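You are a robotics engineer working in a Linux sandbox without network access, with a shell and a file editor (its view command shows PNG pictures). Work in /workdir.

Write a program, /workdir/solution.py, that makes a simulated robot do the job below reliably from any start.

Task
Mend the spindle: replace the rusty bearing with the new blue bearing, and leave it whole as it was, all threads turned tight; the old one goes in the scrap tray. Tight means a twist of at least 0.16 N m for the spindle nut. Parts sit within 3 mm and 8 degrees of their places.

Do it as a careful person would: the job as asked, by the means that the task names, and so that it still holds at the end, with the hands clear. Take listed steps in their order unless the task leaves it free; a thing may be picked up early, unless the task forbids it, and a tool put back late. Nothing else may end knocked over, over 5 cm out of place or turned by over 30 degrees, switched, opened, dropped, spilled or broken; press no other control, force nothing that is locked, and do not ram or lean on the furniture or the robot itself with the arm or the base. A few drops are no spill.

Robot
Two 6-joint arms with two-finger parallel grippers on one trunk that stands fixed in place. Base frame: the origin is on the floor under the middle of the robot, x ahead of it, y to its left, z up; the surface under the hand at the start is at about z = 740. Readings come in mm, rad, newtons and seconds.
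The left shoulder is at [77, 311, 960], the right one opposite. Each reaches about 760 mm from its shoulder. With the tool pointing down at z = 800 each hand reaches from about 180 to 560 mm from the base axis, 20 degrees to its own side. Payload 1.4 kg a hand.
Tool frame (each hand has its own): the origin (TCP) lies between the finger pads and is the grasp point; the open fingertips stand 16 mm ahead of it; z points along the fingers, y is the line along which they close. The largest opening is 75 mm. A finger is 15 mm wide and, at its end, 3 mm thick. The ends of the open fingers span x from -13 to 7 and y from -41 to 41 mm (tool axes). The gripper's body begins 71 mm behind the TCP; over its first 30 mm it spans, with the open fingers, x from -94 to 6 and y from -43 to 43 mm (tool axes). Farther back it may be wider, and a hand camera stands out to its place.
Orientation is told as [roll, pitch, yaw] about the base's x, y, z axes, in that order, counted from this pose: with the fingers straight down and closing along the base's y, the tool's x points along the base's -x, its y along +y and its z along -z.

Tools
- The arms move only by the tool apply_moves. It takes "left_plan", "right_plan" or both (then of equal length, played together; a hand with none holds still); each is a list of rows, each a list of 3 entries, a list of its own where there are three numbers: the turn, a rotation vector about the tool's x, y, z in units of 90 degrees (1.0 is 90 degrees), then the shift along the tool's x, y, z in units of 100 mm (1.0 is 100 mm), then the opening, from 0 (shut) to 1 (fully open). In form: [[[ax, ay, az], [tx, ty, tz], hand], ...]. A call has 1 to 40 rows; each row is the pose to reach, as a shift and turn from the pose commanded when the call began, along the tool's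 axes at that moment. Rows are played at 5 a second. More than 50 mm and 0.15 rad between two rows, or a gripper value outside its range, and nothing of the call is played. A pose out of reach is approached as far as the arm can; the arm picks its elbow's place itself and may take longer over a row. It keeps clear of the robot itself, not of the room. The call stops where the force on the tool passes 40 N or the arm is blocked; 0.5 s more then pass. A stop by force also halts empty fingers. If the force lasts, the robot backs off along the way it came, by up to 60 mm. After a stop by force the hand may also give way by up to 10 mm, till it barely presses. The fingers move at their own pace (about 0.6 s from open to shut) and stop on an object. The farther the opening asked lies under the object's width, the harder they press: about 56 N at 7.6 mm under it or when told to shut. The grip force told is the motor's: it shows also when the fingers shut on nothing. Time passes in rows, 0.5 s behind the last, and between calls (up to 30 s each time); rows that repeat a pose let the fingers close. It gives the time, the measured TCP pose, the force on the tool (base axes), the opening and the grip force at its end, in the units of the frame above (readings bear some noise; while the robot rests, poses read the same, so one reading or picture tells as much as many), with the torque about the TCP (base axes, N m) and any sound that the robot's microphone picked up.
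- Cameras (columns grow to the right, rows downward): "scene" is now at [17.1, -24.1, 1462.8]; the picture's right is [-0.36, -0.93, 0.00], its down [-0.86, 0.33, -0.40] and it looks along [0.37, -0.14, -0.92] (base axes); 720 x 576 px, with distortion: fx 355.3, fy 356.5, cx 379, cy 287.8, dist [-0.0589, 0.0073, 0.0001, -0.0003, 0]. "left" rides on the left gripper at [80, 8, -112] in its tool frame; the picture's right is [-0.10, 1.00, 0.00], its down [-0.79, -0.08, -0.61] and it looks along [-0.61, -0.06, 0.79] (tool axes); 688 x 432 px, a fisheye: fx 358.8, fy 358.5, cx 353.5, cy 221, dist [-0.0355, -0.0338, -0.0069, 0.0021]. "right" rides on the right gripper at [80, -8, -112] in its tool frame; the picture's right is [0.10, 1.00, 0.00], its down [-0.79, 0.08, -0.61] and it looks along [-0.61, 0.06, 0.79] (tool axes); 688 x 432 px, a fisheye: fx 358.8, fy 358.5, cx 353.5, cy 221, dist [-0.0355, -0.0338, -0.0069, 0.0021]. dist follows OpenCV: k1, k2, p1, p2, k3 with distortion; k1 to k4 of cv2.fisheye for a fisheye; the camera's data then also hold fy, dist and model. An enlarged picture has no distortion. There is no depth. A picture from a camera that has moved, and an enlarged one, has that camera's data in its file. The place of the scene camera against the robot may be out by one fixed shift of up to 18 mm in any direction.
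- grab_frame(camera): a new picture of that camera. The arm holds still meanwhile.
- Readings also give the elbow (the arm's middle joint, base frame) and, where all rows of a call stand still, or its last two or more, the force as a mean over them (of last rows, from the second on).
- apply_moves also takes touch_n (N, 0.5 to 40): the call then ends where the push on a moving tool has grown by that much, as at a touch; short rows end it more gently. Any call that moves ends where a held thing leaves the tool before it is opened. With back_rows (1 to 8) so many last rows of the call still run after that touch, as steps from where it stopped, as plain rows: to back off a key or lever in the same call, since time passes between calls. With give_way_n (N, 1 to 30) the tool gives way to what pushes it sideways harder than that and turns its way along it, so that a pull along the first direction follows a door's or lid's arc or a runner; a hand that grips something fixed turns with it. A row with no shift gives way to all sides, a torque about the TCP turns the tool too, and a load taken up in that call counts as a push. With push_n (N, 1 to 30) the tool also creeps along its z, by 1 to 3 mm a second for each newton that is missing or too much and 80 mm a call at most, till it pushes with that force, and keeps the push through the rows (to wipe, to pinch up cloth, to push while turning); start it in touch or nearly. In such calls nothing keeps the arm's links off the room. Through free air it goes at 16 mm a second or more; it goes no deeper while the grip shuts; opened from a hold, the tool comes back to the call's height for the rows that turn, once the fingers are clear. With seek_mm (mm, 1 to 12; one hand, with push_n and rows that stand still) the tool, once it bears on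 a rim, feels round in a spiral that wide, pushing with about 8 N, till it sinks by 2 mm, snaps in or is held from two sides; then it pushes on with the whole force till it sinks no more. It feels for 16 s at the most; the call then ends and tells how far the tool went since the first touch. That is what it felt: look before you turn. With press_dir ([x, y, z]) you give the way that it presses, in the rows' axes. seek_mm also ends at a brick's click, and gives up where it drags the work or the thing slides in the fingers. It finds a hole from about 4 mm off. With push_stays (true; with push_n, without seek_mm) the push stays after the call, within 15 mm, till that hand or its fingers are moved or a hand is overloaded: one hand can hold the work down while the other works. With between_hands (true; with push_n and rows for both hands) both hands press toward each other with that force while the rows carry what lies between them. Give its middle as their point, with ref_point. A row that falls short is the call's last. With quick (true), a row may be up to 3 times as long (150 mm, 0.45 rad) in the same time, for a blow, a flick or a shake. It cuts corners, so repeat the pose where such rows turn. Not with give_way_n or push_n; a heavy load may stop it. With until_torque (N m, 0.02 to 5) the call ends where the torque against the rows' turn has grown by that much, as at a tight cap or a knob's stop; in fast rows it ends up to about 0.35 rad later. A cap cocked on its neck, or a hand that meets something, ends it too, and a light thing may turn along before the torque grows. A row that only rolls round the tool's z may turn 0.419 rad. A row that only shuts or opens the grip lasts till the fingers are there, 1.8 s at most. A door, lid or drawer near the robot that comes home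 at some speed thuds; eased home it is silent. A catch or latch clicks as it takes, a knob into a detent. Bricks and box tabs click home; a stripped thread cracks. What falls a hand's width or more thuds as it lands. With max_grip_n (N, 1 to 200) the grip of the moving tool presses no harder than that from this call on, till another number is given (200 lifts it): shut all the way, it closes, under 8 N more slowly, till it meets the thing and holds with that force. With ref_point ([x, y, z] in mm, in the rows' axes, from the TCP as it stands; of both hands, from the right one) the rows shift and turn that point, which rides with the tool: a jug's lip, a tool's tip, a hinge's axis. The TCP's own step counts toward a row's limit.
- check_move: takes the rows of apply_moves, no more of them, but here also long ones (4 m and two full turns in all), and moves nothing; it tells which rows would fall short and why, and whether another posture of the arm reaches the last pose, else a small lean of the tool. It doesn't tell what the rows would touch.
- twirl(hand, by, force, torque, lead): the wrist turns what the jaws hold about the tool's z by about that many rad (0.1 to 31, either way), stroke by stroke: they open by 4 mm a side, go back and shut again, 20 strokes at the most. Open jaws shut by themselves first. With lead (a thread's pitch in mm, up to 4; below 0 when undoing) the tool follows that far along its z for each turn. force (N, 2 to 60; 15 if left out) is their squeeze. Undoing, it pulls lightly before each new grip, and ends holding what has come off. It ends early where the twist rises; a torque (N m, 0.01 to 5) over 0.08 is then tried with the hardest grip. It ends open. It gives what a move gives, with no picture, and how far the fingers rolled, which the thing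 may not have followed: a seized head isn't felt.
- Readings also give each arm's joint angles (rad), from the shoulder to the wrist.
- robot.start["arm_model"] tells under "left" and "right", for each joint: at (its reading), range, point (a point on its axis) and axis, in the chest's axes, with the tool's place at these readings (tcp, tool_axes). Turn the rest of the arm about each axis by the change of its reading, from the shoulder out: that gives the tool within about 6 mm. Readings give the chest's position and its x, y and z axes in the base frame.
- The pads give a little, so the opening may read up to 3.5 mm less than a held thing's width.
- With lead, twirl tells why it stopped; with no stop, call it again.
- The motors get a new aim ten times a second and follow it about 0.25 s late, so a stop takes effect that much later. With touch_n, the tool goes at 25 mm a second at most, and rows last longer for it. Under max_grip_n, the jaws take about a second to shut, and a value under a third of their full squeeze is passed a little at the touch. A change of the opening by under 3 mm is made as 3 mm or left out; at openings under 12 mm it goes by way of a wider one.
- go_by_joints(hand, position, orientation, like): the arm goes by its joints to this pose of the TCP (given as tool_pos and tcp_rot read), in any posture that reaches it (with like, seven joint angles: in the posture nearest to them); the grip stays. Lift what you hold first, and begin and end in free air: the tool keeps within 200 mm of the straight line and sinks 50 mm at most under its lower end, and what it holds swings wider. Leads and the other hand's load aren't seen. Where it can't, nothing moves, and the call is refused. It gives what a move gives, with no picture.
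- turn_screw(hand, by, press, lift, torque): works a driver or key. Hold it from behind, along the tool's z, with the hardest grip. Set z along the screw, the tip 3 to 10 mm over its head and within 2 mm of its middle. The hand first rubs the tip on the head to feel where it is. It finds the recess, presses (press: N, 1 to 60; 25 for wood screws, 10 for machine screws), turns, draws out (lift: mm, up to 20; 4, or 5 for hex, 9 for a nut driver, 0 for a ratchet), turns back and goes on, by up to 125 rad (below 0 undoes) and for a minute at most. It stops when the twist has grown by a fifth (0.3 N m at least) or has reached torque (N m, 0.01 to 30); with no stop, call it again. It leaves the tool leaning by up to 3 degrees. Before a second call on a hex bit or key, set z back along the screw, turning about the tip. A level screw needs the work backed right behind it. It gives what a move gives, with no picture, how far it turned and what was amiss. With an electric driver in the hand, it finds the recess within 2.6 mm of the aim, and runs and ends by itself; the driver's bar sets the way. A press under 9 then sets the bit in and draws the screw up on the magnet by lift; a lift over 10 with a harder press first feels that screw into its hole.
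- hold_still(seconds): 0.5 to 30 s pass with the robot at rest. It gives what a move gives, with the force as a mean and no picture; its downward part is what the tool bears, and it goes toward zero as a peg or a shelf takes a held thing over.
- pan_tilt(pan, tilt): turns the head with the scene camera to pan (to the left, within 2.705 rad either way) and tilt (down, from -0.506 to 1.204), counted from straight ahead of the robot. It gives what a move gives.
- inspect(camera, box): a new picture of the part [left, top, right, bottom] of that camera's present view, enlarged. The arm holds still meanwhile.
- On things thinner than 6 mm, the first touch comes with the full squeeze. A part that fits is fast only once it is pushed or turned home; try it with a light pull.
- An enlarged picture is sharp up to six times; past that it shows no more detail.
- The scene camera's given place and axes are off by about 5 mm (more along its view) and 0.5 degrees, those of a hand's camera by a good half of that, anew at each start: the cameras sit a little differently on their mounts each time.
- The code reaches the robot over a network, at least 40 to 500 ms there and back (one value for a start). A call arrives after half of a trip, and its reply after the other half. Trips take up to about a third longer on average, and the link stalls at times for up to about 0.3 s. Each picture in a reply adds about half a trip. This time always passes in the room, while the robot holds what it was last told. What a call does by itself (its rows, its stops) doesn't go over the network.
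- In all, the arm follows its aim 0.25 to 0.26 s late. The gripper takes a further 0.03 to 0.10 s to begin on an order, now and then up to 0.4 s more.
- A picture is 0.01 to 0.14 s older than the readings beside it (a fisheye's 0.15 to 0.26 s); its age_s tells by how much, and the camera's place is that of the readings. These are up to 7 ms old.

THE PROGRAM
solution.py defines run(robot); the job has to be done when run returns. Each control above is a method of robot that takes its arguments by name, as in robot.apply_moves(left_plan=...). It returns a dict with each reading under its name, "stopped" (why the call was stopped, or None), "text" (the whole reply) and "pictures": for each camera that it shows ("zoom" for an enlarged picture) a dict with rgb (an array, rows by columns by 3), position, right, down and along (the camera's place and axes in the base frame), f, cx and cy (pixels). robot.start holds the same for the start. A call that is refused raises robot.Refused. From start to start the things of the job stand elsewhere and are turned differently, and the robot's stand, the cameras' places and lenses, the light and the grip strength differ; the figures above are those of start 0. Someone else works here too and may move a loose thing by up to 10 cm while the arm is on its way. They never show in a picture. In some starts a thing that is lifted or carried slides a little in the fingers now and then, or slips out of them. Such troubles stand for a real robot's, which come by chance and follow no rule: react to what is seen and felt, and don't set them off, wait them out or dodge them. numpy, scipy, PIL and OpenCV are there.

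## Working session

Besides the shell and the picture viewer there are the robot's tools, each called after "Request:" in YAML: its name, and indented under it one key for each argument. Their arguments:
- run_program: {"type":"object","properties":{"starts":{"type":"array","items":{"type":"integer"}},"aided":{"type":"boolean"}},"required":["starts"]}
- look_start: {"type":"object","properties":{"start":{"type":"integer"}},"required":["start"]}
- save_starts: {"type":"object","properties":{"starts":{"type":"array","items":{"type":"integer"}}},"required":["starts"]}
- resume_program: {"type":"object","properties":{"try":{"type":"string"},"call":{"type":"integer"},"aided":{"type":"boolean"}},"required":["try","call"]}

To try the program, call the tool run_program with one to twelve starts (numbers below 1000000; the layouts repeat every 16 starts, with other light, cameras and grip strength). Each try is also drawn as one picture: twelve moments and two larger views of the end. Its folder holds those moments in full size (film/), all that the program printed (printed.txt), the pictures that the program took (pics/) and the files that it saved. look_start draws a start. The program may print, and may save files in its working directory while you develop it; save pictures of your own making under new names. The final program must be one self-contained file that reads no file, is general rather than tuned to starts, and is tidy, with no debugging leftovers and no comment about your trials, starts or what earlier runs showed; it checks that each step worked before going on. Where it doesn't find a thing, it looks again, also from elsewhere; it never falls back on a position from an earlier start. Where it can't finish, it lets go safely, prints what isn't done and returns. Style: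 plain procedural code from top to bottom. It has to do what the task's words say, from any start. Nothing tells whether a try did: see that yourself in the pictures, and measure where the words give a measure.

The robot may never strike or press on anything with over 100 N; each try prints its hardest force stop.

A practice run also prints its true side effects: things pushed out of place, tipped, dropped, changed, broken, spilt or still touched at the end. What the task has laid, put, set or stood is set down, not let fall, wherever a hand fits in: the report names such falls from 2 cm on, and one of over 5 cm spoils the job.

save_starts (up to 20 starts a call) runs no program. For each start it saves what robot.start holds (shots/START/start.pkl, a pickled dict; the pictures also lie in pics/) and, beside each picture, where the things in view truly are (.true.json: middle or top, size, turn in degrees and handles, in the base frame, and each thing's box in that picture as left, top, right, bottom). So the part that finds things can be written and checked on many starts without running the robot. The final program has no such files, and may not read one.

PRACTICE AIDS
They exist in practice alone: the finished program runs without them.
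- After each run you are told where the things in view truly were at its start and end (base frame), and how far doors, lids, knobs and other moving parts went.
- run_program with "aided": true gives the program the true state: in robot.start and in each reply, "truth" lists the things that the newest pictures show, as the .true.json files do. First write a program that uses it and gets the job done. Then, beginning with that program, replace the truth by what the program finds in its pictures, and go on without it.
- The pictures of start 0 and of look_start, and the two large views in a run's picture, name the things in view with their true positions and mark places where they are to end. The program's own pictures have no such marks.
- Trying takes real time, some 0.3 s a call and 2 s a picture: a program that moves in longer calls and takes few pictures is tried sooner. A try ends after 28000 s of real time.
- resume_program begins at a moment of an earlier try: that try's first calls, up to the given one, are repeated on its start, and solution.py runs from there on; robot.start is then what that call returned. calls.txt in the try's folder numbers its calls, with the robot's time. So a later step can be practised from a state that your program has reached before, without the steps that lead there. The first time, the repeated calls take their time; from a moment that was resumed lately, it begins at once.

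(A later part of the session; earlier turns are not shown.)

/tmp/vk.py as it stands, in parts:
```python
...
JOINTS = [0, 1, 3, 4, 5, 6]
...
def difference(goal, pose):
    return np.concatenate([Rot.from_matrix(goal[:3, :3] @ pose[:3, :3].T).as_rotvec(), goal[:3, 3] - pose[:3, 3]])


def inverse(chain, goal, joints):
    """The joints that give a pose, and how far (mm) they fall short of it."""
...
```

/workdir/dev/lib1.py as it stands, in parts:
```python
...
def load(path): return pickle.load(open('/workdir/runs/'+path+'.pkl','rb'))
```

Request:
run_program:
  starts: [8,15,0]
  aided: true

```text
start 8: the program ran to its end; ended at 117 s after 123 calls; force stops 0; side effects: none; picture: runs/009_start8/film.png
truly, at the start (base frame, mm): blue bearing middle [319.0, 76.0, 746.0], turned 3.0 degrees; spindle housing middle [430.0, 150.0, 807.0], turned -90.0 degrees; belt pulley middle [430.0, 150.0, 841.0], turned -90.0 degrees; spindle nut middle [430.0, 150.0, 861.0], turned -90.0 degrees; scrap tray top [477.0, -2.0, 744.0], turned 113.0 degrees; scrap tray middle [477.0, -2.0, 753.0], turned 113.0 degrees
truly, at the end (base frame, mm): blue bearing middle [319.0, 76.0, 746.0], turned 3.0 degrees; spindle housing middle [430.0, 150.0, 807.0], turned -90.0 degrees; belt pulley middle [430.0, 150.0, 841.0], turned -90.0 degrees; spindle nut middle [430.0, 150.0, 861.0], turned -90.0 degrees; scrap tray top [477.0, -2.0, 744.0], turned 113.0 degrees; scrap tray middle [477.0, -2.0, 753.0], turned 113.0 degrees; spindle leaflet middle [721.0, 216.0, 873.0], turned -92.0 degrees
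23  0.07 -0.72] [-0.18 -3.07  0.93] at [  0.58  -2.65 161.78] q [0.37 0.47 0.   1.52 0.95 1.67 0.66]
  80.2 settle     [431.1 150.4 901.2] [ -0.2 -12.   63. ] F [ 0.6 -0.6 -1. ] T [0.03 0.06 0.04] w 75.1 0.0 [0.9, 0.9, 3.6, 2.8, 1.7]
       sight 0.76 err [1.85 0.72 0.27] [-0.34  1.91 -2.06] chg [ 0.03  0.   -0.12] [-0.02  0.85 -0.23] at [  1.78   1.   160.76] q [0.35 0.49 0.   1.49 1.1  1.75 1.44]
  86.6 settle     [431.1 151.3 899.5] [ -0.1 -12.2  23. ] F [-1.   0.4  0.2] T [0.01 0.   0.  ] w 75.1 0.1 [1.2, 0.7, 1.1, 3.2, 1.8]
       sight 0.78 err [1.87 0.71 0.55] [-0.21  1.21 -1.79] chg [ 0.02 -0.01  0.28] [ 0.14 -0.74  0.27] at [  2.38   0.41 159.69] q [0.36 0.48 0.   1.52 0.96 1.69 0.75]
  91.4 settle     [429.9 149.7 899.9] [  0.1 -12.  -22.3] F [ 3.6 -2.  -0.2] T [0.   0.05 0.  ] w 75.1 0.1 [1.7, 1.3, 0.4]
       sight 0.79 err [1.83 0.76 0.9 ] [ 0.33  2.63 -2.14] chg [-0.04  0.04  0.35] [ 0.53  1.45 -0.34] at [  1.22   0.78 159.51] q [ 0.38  0.47  0.    1.54  0.9   1.54 -0.01]
  97.9 settle     [430.2 149.7 900.9] [  0.2 -12.  -67.2] F [ 1.7 -1.2 -0.5] T [-0.04 -0.01  0.01] w 75.1 0.0 [2.1, 1.6, 1.9, 1.1, 1.0]
       sight 0.74 err [2.01 0.69 0.85] [-0.31  2.29 -2.05] chg [ 0.18 -0.06 -0.05] [-0.67 -0.29  0.12] at [  0.12  -0.85 161.11] q [ 0.4   0.47  0.    1.52  0.97  1.4  -0.78]
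 101.5 settle     [430.4 150.5 899.8] [   0.   -12.  -107.1] F [-2.6  1.3 -0.6] T [0.02 0.02 0.05] w 75.1 0.0 [1.3, 0.7]
       sight 0.74 err [2.14 0.54 0.14] [-0.99  1.2  -1.22] chg [ 0.13 -0.13 -0.72] [-0.65 -1.15  0.79] at [  0.22  -0.63 160.6 ] q [ 0.4   0.5   0.    1.49  1.11  1.33 -1.48]
 108.1 settle     [430.6 149.8 900.7] [ -0.  -12.2 -62. ] F [ 4.1 -2.   2.7] T [0.09 0.06 0.01] w 75.1 0.1 [2.1, 1.8, 1.4, 1.7, 0.9]
       sight 0.74 err [2.02 0.3  0.59] [-0.97  0.48 -0.29] chg [-0.12 -0.25  0.45] [ 0.03 -0.76  0.92] at [  1.18  -0.97 160.35] q [ 0.39  0.48  0.    1.52  0.95  1.4  -0.68]
 112.7 settle     [430.2 150.2 899.5] [ -0.1  -0.  -22.1] F [-4.1  1.3 -1.9] T [-0.06 -0.02 -0.01] w 75.1 0.0 [3.0, 1.2, 0.6]
       sight 0.79 err [1.89 0.54 0.23] [ 0.63  0.11 -0.9 ] chg [-0.13  0.25 -0.36] [ 1.61 -0.4  -0.63] at [  2.51  -0.66 158.85] q [ 0.37  0.69  0.    1.21  1.22  1.54 -0.02]
 116.2 settle     [429.9 149.8 900. ] [ -0.1 -30.1 -22.1] F [ 1.5 -1.5  0.9] T [0.06 0.03 0.01] w 75.1 0.0 [1.2, 0.3]
       sight 0.78 err [1.57 0.86 0.94] [-0.7  0.9 -3.3] chg [-0.31  0.3   0.72] [-1.34  0.85 -2.42] at [ -0.43   0.26 157.74] q [0.37 0.21 0.   1.96 0.42 1.54 0.  ]

start 15: the program ran to its end; ended at 147 s after 126 calls; force stops 0; side effects: none; picture: runs/009_start15/film.png
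truly, at the start (base frame, mm): blue bearing middle [358.0, -95.0, 746.0], turned -135.0 degrees; spindle housing middle [430.0, 100.0, 807.0], turned -90.0 degrees; belt pulley middle [430.0, 100.0, 841.0], turned -90.0 degrees; spindle nut middle [430.0, 100.0, 861.0], turned -90.0 degrees; scrap tray top [510.0, -200.0, 744.0], turned -90.0 degrees; scrap tray middle [510.0, -200.0, 753.0], turned -90.0 degrees
truly, at the end (base frame, mm): blue bearing middle [358.0, -95.0, 746.0], turned -135.0 degrees; spindle housing middle [430.0, 100.0, 807.0], turned -90.0 degrees; belt pulley middle [430.0, 100.0, 841.0], turned -90.0 degrees; spindle nut middle [430.0, 100.0, 861.0], turned -90.0 degrees; scrap tray top [510.0, -200.0, 744.0], turned -90.0 degrees; spindle leaflet middle [652.0, 231.0, 873.0], turned -99.0 degrees; scrap tray middle [510.0, -200.0, 753.0], turned -90.0 degrees
7 ] at [ -1.23  -0.47 160.7 ] q [0.48 0.56 0.   1.4  1.   1.67 0.7 ]
 103.0 settle     [429.9  99.5 900.2] [ -0.1 -12.2  56.6] F [-0.7  0.6  0.4] T [ 0.01  0.05 -0.02] w 75.0 0.0 [1.3, 1.6, 1.9, 1.2, 0.6]
       sight 0.74 err [ 2.11  0.62 -1.89] [-0.5   3.1  -1.96] chg [-0.18  0.09 -0.11] [-0.74  0.55 -0.01] at [  0.18   0.28 160.26] q [0.47 0.58 0.   1.37 1.15 1.75 1.49]
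 110.5 settle     [429.6 100.1 900.3] [  0.1 -12.   16.6] F [-2.4  1.6 -1.3] T [-0.06 -0.02 -0.02] w 75.0 0.1 [1.7, 1.5, 0.8, 1.1, 0.5]
       sight 0.76 err [ 2.3   0.58 -1.54] [ 0.92  3.87 -2.35] chg [ 0.19 -0.05  0.34] [ 1.41  0.78 -0.4 ] at [  1.76   1.47 159.97] q [0.48 0.56 0.   1.39 1.02 1.7  0.79]
 114.8 settle     [429.8 100.  899.9] [ -0.1 -11.9 -28.2] F [ 0.1  0.2 -0.6] T [-0.01 -0.06  0.09] w 75.0 0.0 [1.7, 0.2]
       sight 0.74 err [ 2.47  0.43 -1.68] [ 2.23  3.79 -2.82] chg [ 0.17 -0.15 -0.15] [ 1.33 -0.1  -0.44] at [  1.75   0.33 159.72] q [0.49 0.55 0.   1.41 0.94 1.55 0.03]
 119.2 settle     [429.5 100.4 900.2] [  0.2 -11.8 -73.6] F [ 2.  -0.3  1.7] T [-0.03  0.03  0.  ] w 75.0 0.0 [1.9, 0.7]
       sight 0.72 err [ 2.45 -0.03 -1.11] [ 2.56  2.13 -2.14] chg [-0.03 -0.47  0.57] [ 0.32 -1.7   0.66] at [  0.25  -0.97 160.78] q [ 0.51  0.55  0.    1.41  1.    1.4  -0.73]
 126.8 settle     [429.5 100.3 899.8] [  -0.4  -11.9 -113.4] F [ 2.2 -0.7  0.7] T [-0.04  0.04 -0.03] w 75.0 0.1 [2.0, 2.1, 3.2, 1.6, 0.6]
       sight 0.69 err [ 2.12 -0.42 -1.17] [ 1.48  1.18 -2.19] chg [-0.33 -0.39 -0.07] [-1.12 -0.98 -0.13] at [ -1.03  -0.04 159.97] q [ 0.51  0.58  0.    1.36  1.16  1.33 -1.45]
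 131.2 settle     [430.2  99.6 899.9] [  0.  -12.1 -68.1] F [ 3.6 -2.5 -0.2] T [ 0.    0.05 -0.01] w 75.0 0.1 [1.5, 0.5]
       sight 0.7 err [ 2.44  0.08 -1.5 ] [ 1.05  0.08 -2.83] chg [ 0.32  0.5  -0.32] [-0.43 -1.07 -0.66] at [  0.4   -1.06 159.25] q [ 0.5   0.57  0.    1.39  1.01  1.41 -0.65]
 138.8 settle     [429.8 100.3 902.6] [ -0.    0.1 -28.2] F [ 5.8 -2.8 -0.1] T [ 0.06 -0.02  0.  ] w 75.0 0.1 [2.3, 1.3, 1.9, 4.5, 2.6]
       sight 0.73 err [ 2.09  0.29 -1.82] [ 1.87  0.87 -2.51] chg [-0.34  0.23 -0.31] [0.76 0.93 0.24] at [  1.02   1.72 162.97] q [0.48 0.78 0.   1.03 1.31 1.53 0.01]
 146.4 settle     [431.   99.4 901.2] [  0.1 -30.5 -28.4] F [ 1.6 -1.2  1.6] T [-0.02  0.03 -0.08] w 75.0 0.2 [1.0, 2.0, 1.4, 3.1, 1.7]
       sight 0.79 err [ 2.72  0.14 -1.12] [ 1.08  2.88 -3.48] chg [ 0.62 -0.18  0.69] [-0.72  1.99 -0.89] at [  1.57   1.68 160.33] q [0.49 0.28 0.   1.86 0.45 1.56 0.04]

start 0: the program ran to its end; ended at 129 s after 126 calls; force stops 0; side effects: none; picture: runs/009_start0/film.png
truly, at the start (base frame, mm): blue bearing middle [273.0, 11.0, 746.0], turned 130.0 degrees; spindle housing middle [380.0, 50.0, 807.0], turned -90.0 degrees; belt pulley middle [380.0, 50.0, 841.0], turned -90.0 degrees; spindle nut middle [380.0, 50.0, 861.0], turned -90.0 degrees; scrap tray top [432.0, -107.0, 744.0], turned -133.0 degrees; scrap tray middle [432.0, -107.0, 753.0], turned -133.0 degrees
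truly, at the end (base frame, mm): blue bearing middle [273.0, 11.0, 746.0], turned 130.0 degrees; spindle housing middle [380.0, 50.0, 807.0], turned -90.0 degrees; belt pulley middle [380.0, 50.0, 841.0], turned -90.0 degrees; spindle nut middle [380.0, 50.0, 861.0], turned -90.0 degrees; scrap tray top [432.0, -107.0, 744.0], turned -133.0 degrees; scrap tray middle [432.0, -107.0, 753.0], turned -133.0 degrees; spindle leaflet middle [698.0, -60.0, 873.0], turned -84.0 degrees
9.05] q [0.64 0.52 0.   1.47 1.   1.68 0.76]
  84.5 settle     [379.3  51.6 898.7] [  0.4 -11.9  47.2] F [ 6.9 -5.8  1.7] T [ 0.12  0.03 -0.05] w 74.9 0.0 [0.7, 1.2, 1.8, 2.3, 2.2]
       sight 0.7 err [ 1.25  0.74 -5.47] [-4.56  0.74 -0.6 ] chg [-0.23  0.85  0.03] [-2.97 -1.18  0.34] at [ -4.19   0.13 157.99] q [0.63 0.54 0.   1.44 1.15 1.76 1.55]
  91.4 settle     [380.6  50.6 900.2] [ -0.  -12.    7.4] F [-2.2  2.7 -0.5] T [ 0.05 -0.02 -0.04] w 74.9 0.1 [3.7, 1.4, 2.0, 1.2, 0.9]
       sight 0.71 err [ 1.65  0.02 -5.35] [-1.55  2.59 -0.52] chg [ 0.37 -0.74  0.1 ] [3.   2.36 0.15] at [  3.74   1.98 159.97] q [0.64 0.52 0.   1.47 0.99 1.72 0.85]
  98.3 settle     [379.4  50.3 899.2] [  0.4 -11.9 -38.1] F [-0.4  1.3  0. ] T [ 0.    0.05 -0.05] w 74.9 0.0 [2.6, 1.8, 1.7, 1.1, 1.0]
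       sight 0.71 err [ 1.21 -0.6  -5.43] [ 2.37  2.46 -0.53] chg [-0.46 -0.6  -0.08] [ 4.18 -0.55  0.06] at [  3.52  -1.04 159.21] q [0.66 0.51 0.   1.48 0.92 1.57 0.09]
 105.2 settle     [380.3  49.6 899.3] [  0.1 -11.9 -82.7] F [ 3.1 -2.3 -1.1] T [ 0.02  0.05 -0.02] w 74.9 0.1 [2.1, 1.1, 1.7, 0.8, 0.8]
       sight 0.67 err [ 0.78 -1.14 -4.99] [ 3.51 -0.92 -1.83] chg [-0.46 -0.52  0.43] [ 1.18 -3.7  -1.25] at [  1.16  -5.03 158.12] q [ 0.68  0.52  0.    1.47  0.98  1.42 -0.66]
 112.0 settle     [379.7  50.4 897.8] [   0.1  -11.9 -123.1] F [ 5.2 -3.   1. ] T [-0.02  0.03 -0.02] w 74.9 0.1 [1.2, 1.6, 0.9, 1.6, 2.3]
       sight 0.67 err [-0.16 -1.02 -5.24] [ 2.76 -3.17 -1.23] chg [-0.92  0.16 -0.26] [-1.15 -2.41  0.57] at [ -1.49  -2.76 158.48] q [ 0.68  0.53  0.    1.45  1.13  1.34 -1.38]
 118.9 settle     [380.4  50.5 899.7] [  0.  -11.9 -78.3] F [-3.6  2.8 -1. ] T [ 0.05 -0.04  0.  ] w 74.9 0.0 [1.9, 2.4, 1.7, 3.2, 0.7]
       sight 0.68 err [ 0.87 -1.15 -5.27] [ 2.75 -1.95 -1.27] chg [ 1.02 -0.18 -0.02] [-0.21  1.38 -0.06] at [  0.14   0.88 159.64] q [ 0.67  0.52  0.    1.46  1.    1.45 -0.59]
 126.0 settle     [379.1  51.  898.5] [  0.1   0.2 -37.6] F [-3.1  1.7 -2.5] T [-0.07 -0.01  0.  ] w 74.9 0.0 [3.8, 0.8, 2.0, 2.6, 2.0]
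       sight 0.7 err [ 0.07 -0.18 -5.22] [ 3.08  1.6  -2.21] chg [-0.75  1.    0.06] [ 0.53  3.33 -0.86] at [ -1.62   1.99 157.77] q [0.64 0.73 0.   1.15 1.27 1.55 0.08]
 128.5 settle     [380.1  50.3 900.5] [ -0.4 -30.1 -37.6] F [ 5.3 -3.1  1. ] T [ 0.04  0.12 -0.07] w 74.9 0.0 [0.6]
       sight 0.74 err [ 2.6  -1.47 -4.67] [ 1.51  2.98 -0.79] chg [ 2.47 -1.4   0.55] [-1.34  1.58  1.42] at [ -0.94   0.95 161.65] q [0.68 0.25 0.   1.9  0.47 1.62 0.1 ]
```

```bash
cd /workdir/dev; cat > /tmp/t.py <<'E'
import sys,pickle; sys.path.insert(0,'/tmp')
from vk import *
np.set_printoptions(precision=1, suppress=True, linewidth=190)
for s in (8,15,0):
    h,L=pickle.load(open(f'../runs/009_start{s}/log.pkl','rb')); ch=h['chain']
    print(s)
    for k,l in enumerate(L):
        qm,_=inverse(ch,l['read'],l['joints'][JOINTS]); qt,_=inverse(ch,l['true'],qm); qc,_=inverse(ch,l['aim'],qm)
        d=difference(l['true'],l['read'])
        if s!=15 or k<8: print('%2d'%k,' '.join('%6.1f'%x for x in (qt-qm)*1e3),' lag',' '.join('%4.0f'%x for x in (qc-qm)*1e3),' d',' '.join('%5.1f'%x for x in d*[1e3,1e3,1e3,1,1,1]))
E
python3 /tmp/t.py; grep settle ../runs/009_start8/printed.txt | sed 's/.*\[/[/' | tr '\n' ' '
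```

```text
8
 0    4.3   18.4  -18.1   21.7   28.5   13.6  lag    6    4   15  -11    3   -6  d  31.2   9.2  15.7   0.5   2.6  -1.6
 1    9.6   19.0  -20.1   24.3   28.6   13.4  lag   -4  -15    6   -1    4   -0  d  31.2  12.4  10.4  -0.7   0.8  -2.1
 2    6.4   19.9  -21.3   24.6   30.9   13.3  lag    2  -19    9   -6   -3   -3  d  33.7  11.8  13.8   0.0   2.2  -2.2
 3    4.0   19.3  -22.8   25.9   29.1   13.5  lag    1    3   10   -1    5   -2  d  31.2  11.5  16.7   0.5   2.7  -1.7
 4    9.2   19.2  -23.2   26.2   30.5   12.4  lag   -3    6    9    0   -1    6  d  33.0  10.2  10.7  -0.2   1.1  -1.5
 5    9.7   19.5  -19.9   24.0   31.2   13.7  lag   -1  -24   14   -4   -5    0  d  32.8  12.1  12.8  -0.6   1.0  -2.7
 6    6.6   18.9  -20.6   24.8   31.3   12.6  lag    4    6   -1   -9   -4    8  d  32.8  12.1  15.0  -0.1   2.2  -2.3
 7    8.0   20.1  -21.1   24.8   29.6   14.2  lag   -2  -17    1    1    0    1  d  31.6  12.2  14.2  -0.3   1.3  -2.5
 8    9.7   21.1  -22.7   25.8   31.0   14.5  lag   -1  -15    3   -1   -5   -5  d  34.0  12.1  11.8  -0.5   0.9  -2.5
 9    9.3   15.4  -21.6   24.0   30.2   16.2  lag   -1    5    5    3   -6   -1  d  29.0   8.3  15.2   0.0   0.7  -0.6
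10    4.8   20.6  -21.9   24.6   28.9   13.2  lag    7  -11    5   -2    9   10  d  31.1  12.9  16.2   0.4   2.4  -2.4
11    4.1   20.5  -22.0   25.0   30.7   12.4  lag    0  -15    9   -4   -6    1  d  33.5  11.8  15.5   0.5   3.0  -2.3
12    4.3   19.0  -21.3   24.7   30.8   12.8  lag    2    1   12  -10  -10   -3  d  32.7  10.9  16.3   0.5   2.9  -1.8
13    5.8   19.0  -19.6   23.9   29.6   13.4  lag   -1  -17    6   -6    4    4  d  31.8  11.3  15.7   0.0   2.3  -2.4
14    4.4   18.7  -17.6   23.5   34.1   14.2  lag    0   -5   -5    9   -5   -6  d  35.7  11.5  19.5   0.1   3.6  -2.9
15    8.5   20.8  -25.3   28.8   27.4   10.6  lag   -4   11   -8    8    7    6  d  31.8  12.5   6.8  -0.3   1.0  -1.9
16    7.0   20.0  -23.5   28.6   26.4   10.9  lag   -5  -19    4   -6    3   -5  d  32.3  12.5   4.7  -0.3   1.9  -2.1
17    8.4   21.0  -26.1   30.1   28.7   13.5  lag   -2   -9   10    0    1   -5  d  32.6  12.5   9.6  -0.2   1.2  -1.8
18    3.9   21.5  -24.7   27.1   28.4   13.7  lag    3  -22   13  -12    7   -4  d  31.9  13.2  15.7   0.3   2.6  -2.1
19    6.7   20.1  -22.0   24.1   30.8   17.0  lag    3  -19    0    6    5   -6  d  35.1  12.1  14.9  -0.3   2.3  -2.1
20   11.4   17.4  -21.0   24.1   31.0   13.1  lag   -2    7   -6    1   -9   -6  d  37.3   9.5   2.4  -1.0   1.2  -1.2
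21   12.7   12.7  -18.2   21.2   34.2   17.4  lag   -3    7    6   -1   -7   -2  d  35.2   5.2  10.3  -1.0   0.5  -0.3
22    9.1   26.5  -37.9   32.0   27.2   12.8  lag   -4   12   -9   10   10    9  d  32.9   9.4   4.0   0.6   0.1  -0.9
23    9.9   17.5  -16.8   23.0   30.6   12.5  lag   -4   -8   13   -9   -5   -7  d  27.4  14.9  16.4  -0.7   0.9  -3.3
15
 0    4.9   24.7  -26.1   26.5   28.3  -29.4  lag    1   10   -6   -9    8    1  d  43.1   3.5 -26.5   2.2   3.5  -2.2
 1    7.0   24.9  -29.2   29.0   29.1  -27.9  lag    2   -3    0    2   -5   -2  d  42.6   5.1 -26.7   1.5   2.9  -2.6
 2    6.3   24.5  -28.6   28.2   26.9  -29.5  lag    6    1   13   -7    9    8  d  40.3   5.2 -28.5   1.5   2.8  -2.5
 3    5.4   26.6  -31.6   31.1   27.6  -28.4  lag    6   -8   -6   -7    5   -3  d  42.3   6.7 -25.6   1.7   3.2  -2.8
 4    5.0   26.0  -31.7   31.1   27.6  -30.7  lag    6   10   -1   -4    9    7  d  42.7   4.5 -27.1   2.0   3.3  -2.5
 5    9.8   25.4  -29.7   29.3   28.0  -29.5  lag    2    4   -7   -3   10   -2  d  43.4   4.8 -29.3   0.9   1.6  -2.8
 6    7.1   23.6  -28.3   28.9   26.4  -32.7  lag    3    3    4   -3    9    4  d  41.8   4.0 -30.5   1.3   2.5  -2.5
 7   10.5   25.7  -29.6   29.4   28.4  -28.6  lag    3   -4    0   -3    9    2  d  43.1   5.1 -30.4   0.7   1.5  -2.9
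0
 0    5.0    3.6   -4.4    3.7    5.7  -89.8  lag    3    4   -0  -12    5    7  d  24.1 -15.2 -90.6   2.1   2.2  -0.1
 1    9.1    3.4   -4.3    3.3    4.9  -90.8  lag   -3    6   -5    2    7   -1  d  23.1 -14.1 -95.9   0.7   1.0  -0.3
 2    3.3    6.5   -7.4    5.8    4.3  -92.3  lag    4   -9   -9   -5    8    4  d  22.9 -11.8 -92.2   2.3   2.6  -0.6
 3    2.8    5.6   -4.8    2.4    5.8  -94.7  lag    2   -2   -6    7   -6    7  d  25.2 -14.9 -93.2   2.6   3.0  -1.0
 4    2.5    5.7   -7.5    5.3    4.9  -96.2  lag    0    8   -4   -6   -7    2  d  23.8 -15.8 -94.5   2.9   2.9  -0.4
 5    2.6    4.8   -4.7    2.6    4.8  -94.5  lag    0    5   -3   -2   -4    5  d  27.1 -15.9 -92.0   2.4   3.0  -0.7
 6    3.5    4.6   -5.9    5.3    4.7  -93.2  lag    1   -2   14   -6    3    6  d  27.4 -17.4 -91.1   2.3   2.6  -0.4
 7    2.9    6.6   -5.6    3.3    2.6  -95.5  lag    3  -19    6   -3    8    4  d  24.6 -13.7 -94.3   2.2   2.6  -1.2
 8    7.7    5.5   -6.5    4.5    2.7  -95.2  lag   -5    4   12   -5   -1   -7  d  21.1 -12.6 -99.7   1.1   1.0  -0.6
 9    7.1    5.0   -5.9    4.7    5.7  -92.3  lag   -7    6   -2    6   -5   -9  d  27.2 -16.5 -94.0   1.5   1.6  -0.5
10    4.2    4.3   -5.8    5.9    4.4  -92.8  lag    1    5   -6  -10    6   -6  d  26.3 -16.0 -92.0   1.9   2.5  -0.3
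11    8.1    6.0   -5.6    4.1    5.3  -92.7  lag   -5  -24   14    1   -5   -5  d  23.9 -13.1 -97.0   1.0   1.4  -0.9
12    6.8    5.0   -4.9    3.5    5.1  -91.1  lag   -2  -11   -5    8    1   -6  d  25.2 -14.0 -93.6   1.3   1.7  -0.7
13    4.4    5.5   -3.8    1.7    4.5  -93.6  lag    0  -11   -4    2    2    1  d  26.6 -15.8 -92.9   2.0   2.4  -1.1
14    8.5    5.2   -4.0    2.2    6.4  -94.4  lag   -4  -22   19   -7   -5    4  d  29.2 -17.8 -96.8   1.0   1.5  -1.1
15    9.4    5.2   -4.8    3.9    9.0  -89.2  lag   -4  -24   19   -9   -4   -2  d  26.4  -1.7 -95.7  -1.7   2.1  -1.0
16    9.8    6.5   -8.0    8.3    9.3  -87.3  lag   -1  -22   16   -9   -2    6  d  21.8  13.0 -95.4  -4.6   0.7  -0.6
17    7.5    4.5   -5.2    4.6    9.0  -89.5  lag   -2   -3   -3   -5   -6    4  d  28.8   0.4 -93.4  -1.6   2.6  -0.5
18    2.8    6.7   -8.3    6.0    2.4  -94.7  lag    3    3   -7   -6    2    4  d  21.2 -10.5 -94.7   2.4   2.5  -0.5
19    7.0    9.9   -7.9    3.3    9.3  -83.7  lag    2  -23    5   -6    4   -0  d  13.6 -19.8 -87.1   3.5  -0.9  -1.8
20    5.9    5.9   -4.0    2.1    6.4  -88.1  lag    6  -19    2    3    7    4  d  -2.7 -17.8 -91.5   2.8  -3.2  -1.2
21   11.7    9.0   -8.6    3.4   11.7  -83.8  lag   -5    4  -11    6  -12   -6  d  15.2 -20.0 -92.1   2.7  -1.9  -1.3
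22    3.4    8.8   -6.6   -2.1    3.9  -87.7  lag   -2  -17  -11    0    6   -1  d   1.2  -3.2 -91.1   3.1   1.6  -2.2
23    4.7    2.5   -0.8    2.3    6.6  -92.4  lag    5  -16    9   -6   11   -0  d  45.4 -25.6 -81.6   1.5   3.0  -0.8
[1.7] [1.1, 1.0, 1.9, 2.7, 3.7] [1.1, 1.1, 0.8, 0.9, 1.5] [1.6, 1.1, 1.6, 1.6, 1.3] [3.2, 2.2, 2.1, 1.2, 1.6] [5.0, 2.5, 1.6, 1.4, 1.4] [1.2, 1.0, 2.5, 1.4, 3.1] [2.2, 1.8, 2.2, 1.7, 2.3] [3.1, 1.8, 1.2, 1.0, 2.1] [1.3, 1.2, 1.2, 1.8, 0.9] [1.2, 0.5] [1.1, 1.5, 1.0, 1.3, 2.7] [2.3, 2.8, 2.0, 2.7, 0.3] [1.6, 1.6, 0.9, 0.4] [2.1, 1.4, 1.0, 1.5, 1.0] [0.6] [0.9, 0.9, 3.6, 2.8, 1.7] [1.2, 0.7, 1.1, 3.2, 1.8] [1.7, 1.3, 0.4] [2.1, 1.6, 1.9, 1.1, 1.0] [1.3, 0.7] [2.1, 1.8, 1.4, 1.7, 0.9] [3.0, 1.2, 0.6] [1.2, 0.3] 
```

```bash
cd /workdir; ls; ls dev runs; wc -l dev/*.py; cat dev/mk.sh; cat dev/vis.py
```

```text
dev
pics
runs
shots
solution.py
start0
dev:
base0.py
bundle.py
cam.py
dbg.py
geo.py
kin.py
kin2.py
lib1.py
mk.sh
vis.py

runs:
002_start4
003_start2
004_start8
005_start11
006_start8
007_start8
008_start14
008_start4
008_start8
009_start0
009_start15
009_start8
   20 dev/base0.py
   53 dev/bundle.py
   34 dev/cam.py
   27 dev/dbg.py
   26 dev/geo.py
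   38 dev/kin.py
   41 dev/kin2.py
  145 dev/lib1.py
  217 dev/vis.py
  601 total
#!/bin/bash
cd /workdir/dev; (cat vis.py kin2.py; grep -v '^from vis' geo.py; cat lib1.py -) > ../solution.py
import numpy as np, cv2
from scipy.spatial.transform import Rotation as Rot
from scipy.spatial import ConvexHull

# ---------------------------------------------------------------- poses and cameras

def rigid(rotation=None, shift=(0, 0, 0)):
    pose = np.eye(4)
    if rotation is not None:
        pose[:3, :3] = rotation
    pose[:3, 3] = shift
    return pose


def apply(pose, points):
    return np.asarray(points, float) @ pose[:3, :3].T + pose[:3, 3]


def turn(vector):
    return Rot.from_rotvec(vector).as_matrix()


def about(pivot, vector, shift=(0, 0, 0)):
    """The motion that turns about a pivot and then shifts."""
    rotation = turn(vector)
    return rigid(rotation, np.asarray(pivot, float) - rotation @ pivot + shift)


def camera_pose(picture):
    u, _, v = np.linalg.svd(np.array([picture['right'], picture['down'], picture['along']]).T)
    return rigid(u @ v, picture['position'])


def pixels(picture, points):
    """Where points given in the camera's axes show in its picture."""
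    x, y, z = points[..., 0], points[..., 1], points[..., 2]
    k = picture.get('dist')
    if picture.get('model') == 'fisheye':
        radius = np.hypot(x, y) + 1e-9
        angle = np.arctan2(radius, z)
        a2 = angle ** 2
        scale = angle * (1 + a2 * (k[0] + a2 * (k[1] + a2 * (k[2] + a2 * k[3])))) / radius
    else:
        scale = 1 / np.maximum(z, 1.0)
        if picture.get('model') == 'radial':
            r2 = (x * x + y * y) * scale ** 2
            scale = scale * (1 + r2 * (k[0] + r2 * k[1]))
    return np.stack([picture['f'] * x * scale + picture['cx'],
                     picture.get('fy', picture['f']) * y * scale + picture['cy']], -1)


# ---------------------------------------------------------------- shapes

def shape(faces=(), rings=(), lines=(), hulls=()):
    """Turned faces (x, y, r0, z0, r1, z1), ring edges (x, y, r, z), straight edges and convex blocks."""
    return {'faces': list(faces), 'rings': list(rings), 'lines': list(lines), 'hulls': list(hulls)}


def lathe(profile, rings, x=0.0, y=0.0, z=0.0):
    faces = [(x, y, a[0], a[1] + z, b[0], b[1] + z) for a, b in zip(profile, profile[1:])]
    return shape(faces, [(x, y, r, h + z) for r, h in rings])


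def joined(*shapes):
    return {key: [item for one in shapes for item in one[key]] for key in shapes[0]}


def hidden(points, eye, body):
    """Which points the body hides from the eye, all in the body's axes."""
    ray = eye - points
    near = 0.6 / np.linalg.norm(ray, axis=1)[:, None]
    hit = np.zeros(len(points), bool)
    with np.errstate(divide='ignore', invalid='ignore'):
        if body['faces']:
            x, y, r0, z0, r1, z1 = np.array(body['faces'], float).T
            px, py, pz = points[:, :1] - x, points[:, 1:2] - y, points[:, 2:] - z0
            dx, dy, dz = ray[:, :1], ray[:, 1:2], ray[:, 2:]
            flat = z0 == z1
            t = -pz / dz
            r = np.hypot(px + t * dx, py + t * dy)
            hit |= (flat & (t > near) & (t < 1) & ((r - r0) * (r - r1) < 0)).any(1)
            slope = np.where(flat, 0, (r1 - r0) / (z1 - z0))
            r, dr = r0 + slope * pz, slope * dz
            a, b, c = dx * dx + dy * dy - dr * dr, px * dx + py * dy - r * dr, px * px + py * py - r * r
            root = np.sqrt(b * b - a * c - 1e-3 * np.abs(a))
            for t in ((-b - root) / a, (-b + root) / a):
                along = (pz + t * dz) / (z1 - z0)
                hit |= (~flat & (t > near) & (t < 1) & (along > 0) & (along < 1)).any(1)
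        for planes in body['hulls']:
            rate = ray @ planes[:, :3].T
            t = -(points @ planes[:, :3].T + planes[:, 3]) / rate
            enter = np.maximum(np.where(rate < 0, t, -np.inf).max(1), near[:, 0])
            hit |= enter < np.minimum(np.where(rate >= 0, t, np.inf).min(1), 1)
    return hit


def edge_points(body, eye, spacing):
    """Points on the body's edges and outlines, with the edges' directions."""
    points, tangents = [], []
    for x, y, r, z in body['rings']:
        angle = np.linspace(0, 2 * np.pi, max(12, int(2 * np.pi * r / spacing)), endpoint=False)
        cos, sin = np.cos(angle), np.sin(angle)
        points.append(np.stack([x + r * cos, y + r * sin, z + 0 * cos], 1))
        tangents.append(np.stack([-sin, cos, 0 * cos], 1))
    lines = list(body['lines'])
    for x, y, r0, z0, r1, z1 in body['faces']:
        away = np.hypot(eye[0] - x, eye[1] - y)
        if r0 == r1 and z1 - z0 > 3 and away > r0:
            for side in (-1, 1):
                angle = np.arctan2(eye[1] - y, eye[0] - x) + side * np.arccos(r0 / away)
                u, v = x + r0 * np.cos(angle), y + r0 * np.sin(angle)
                lines.append(((u, v, z0), (u, v, z1)))
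    for a, b in np.array(lines, float):
        length = np.linalg.norm(b - a)
        count = max(2, int(length / spacing))
        points.append(a + (np.arange(count)[:, None] + 0.5) / count * (b - a))
        tangents.append(np.tile((b - a) / length, (count, 1)))
    return np.vstack(points), np.vstack(tangents)


def visible_edges(picture, body, pose, screens, spacing):
    """The body's edge points that show, in the camera's axes, with their pixels and the normals there."""
    eye = np.linalg.inv(pose)[:3, 3]
    points, tangents = edge_points(body, eye, spacing)
    keep = ~hidden(points, eye, body)
    points, tangents = apply(pose, points[keep]), tangents[keep] @ pose[:3, :3].T
    uv = pixels(picture, points)
    height, width = picture['rgb'].shape[:2]
    keep = (uv > 3).all(1) & (uv < (width - 4, height - 4)).all(1) & (points[:, 2] > 10)
    for screen, place in screens:
        back = np.linalg.inv(place)
        keep &= ~hidden(apply(back, points), back[:3, 3], screen)
    points, tangents, uv = points[keep], tangents[keep], uv[keep]
    along = pixels(picture, points + 0.1 * tangents) - uv
    along /= np.linalg.norm(along, axis=1)[:, None] + 1e-12
    return points, uv, along[:, ::-1] * (1, -1)


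def gradients(picture, blur):
    """The colour gradient's tensor (xx, xy, yy) at every pixel."""
    store = picture.setdefault('gradients', {})
    if blur not in store:
        image = cv2.GaussianBlur(picture['rgb'].astype(np.float32), (0, 0), blur)
        level = cv2.GaussianBlur(image.mean(2), (0, 0), 8)[..., None] + 0.3 * image.mean()
        gx, gy = (cv2.Sobel(image, cv2.CV_32F, *d, scale=blur / 8) / level for d in ((1, 0), (0, 1)))
        store[blur] = np.dstack([(gx * gx).mean(2), (gx * gy).mean(2), (gy * gy).mean(2)])
    return store[blur]


def edge_strength(picture, blur, uv, normals):
    """How sharply the picture changes across, and not along, each edge at the pixels uv (points by trials)."""
    uv = uv.astype(np.float32)
    xx, xy, yy = np.moveaxis(cv2.remap(gradients(picture, blur), uv[..., 0], uv[..., 1], cv2.INTER_LINEAR), -1, 0)
    nx, ny = normals[:, :1], normals[:, 1:]
    across = xx * nx * nx + 2 * xy * nx * ny + yy * ny * ny
    return np.sqrt(np.maximum(across - 3 * (xx + yy - across), 0))


def search(picture, body, pose, screens, reach):
    """The best shifts of the body's outline within so many pixels, as poses."""
    scale = picture['f'] / np.linalg.norm(pose[:3, 3])
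    points, uv, normals = visible_edges(picture, body, pose, screens, 14 / scale)
    if len(points) < 12:
        return []
    step = max(2, reach / 40)
    steps = np.arange(-reach, reach + 1, step)
    grid = np.stack(np.meshgrid(steps, steps), -1).reshape(-1, 2)
    strength = edge_strength(picture, 2.5, uv[:, None] + grid, normals)
    score = (strength / (strength + 0.03)).mean(0).reshape(len(steps), -1).astype(np.float32)
    peaks = np.flatnonzero(score >= cv2.dilate(score, np.ones((5, 5))))
    middle = points.mean(0)
    poses = []
    for shift in grid[peaks[np.argsort(-score.ravel()[peaks])[:4]]]:
        poses.append(rigid(shift=np.append(shift * middle[2] / picture['f'], 0)) @ pose)
    return poses


def refine(picture, body, pose, prior, pivot, axes, spread, screens, windows=(14, 9, 6, 4, 3, 2, 2)):
    """Draws the body's edges onto the picture's.  The pose may leave the prior by a turn about the pivot and a shift,
    both along the given axes, with the given spread.  Gives the pose and the share of edge points that were found."""
    scale = picture['f'] / np.linalg.norm(pose[:3, 3])
    share = 0.0
    for window in windows:
        points, uv, normals = visible_edges(picture, body, pose, screens, 7 / scale)
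        if len(points) < 12:
            return pose, 0.0
        offsets = np.arange(-2 * window, 2 * window + 0.1, max(0.5, window / 8))
        blur = 2.5 if window > 6 else 1.2
        strength = edge_strength(picture, blur, uv[:, None] + offsets[:, None] * normals[:, None], normals)
        left, middle, right = strength[:, :-2], strength[:, 1:-1], strength[:, 2:]
        peak = (middle > left) & (middle >= right)
        found = offsets[1:-1] + (offsets[1] - offsets[0]) * np.where(
            peak, 0.5 * (right - left) / np.maximum(2 * middle - left - right, 1e-9), 0)
        worth = peak * middle ** 2 / (middle ** 2 + 0.025 ** 2)
        motion = pose @ np.linalg.inv(prior)
        centre = apply(motion, pivot)
        state = np.concatenate([Rot.from_matrix(motion[:3, :3]).as_rotvec() @ axes, (centre - pivot) @ axes])
        moves = [np.cross(a, points - centre) for a in axes.T] + [a + 0 * points for a in axes.T]
        slope = np.stack([((pixels(picture, points + 1e-4 * m) - uv) * normals).sum(1) * 1e4 for m in moves], 1)
        change = np.zeros(6)
        rows = np.arange(len(points))
        for _ in range(6):
            miss = found - (slope @ change)[:, None]
            fit = worth / (1 + (miss / (0.6 * window)) ** 2) ** 2
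            best = fit.argmax(1)
            weight = fit[rows, best] / (1.5 * window) ** 2
            change = np.linalg.solve(slope.T @ (weight[:, None] * slope) + np.diag(spread ** -2.0),
                                     slope.T @ (weight * found[rows, best]) - state / spread ** 2)
        pose = about(centre, axes @ change[:3], axes @ change[3:]) @ pose
        share = float((worth * np.exp(-(miss / 2.0) ** 2)).max(1).mean())
    return pose, share


def fit(picture, body, prior, pivot, axes, spread, screens=(), reach=0):
    starts = [prior] + (search(picture, body, prior, screens, reach) if reach else [])
    return max((refine(picture, body, start, prior, pivot, axes, spread, screens) for start in starts),
               key=lambda result: result[1])
```

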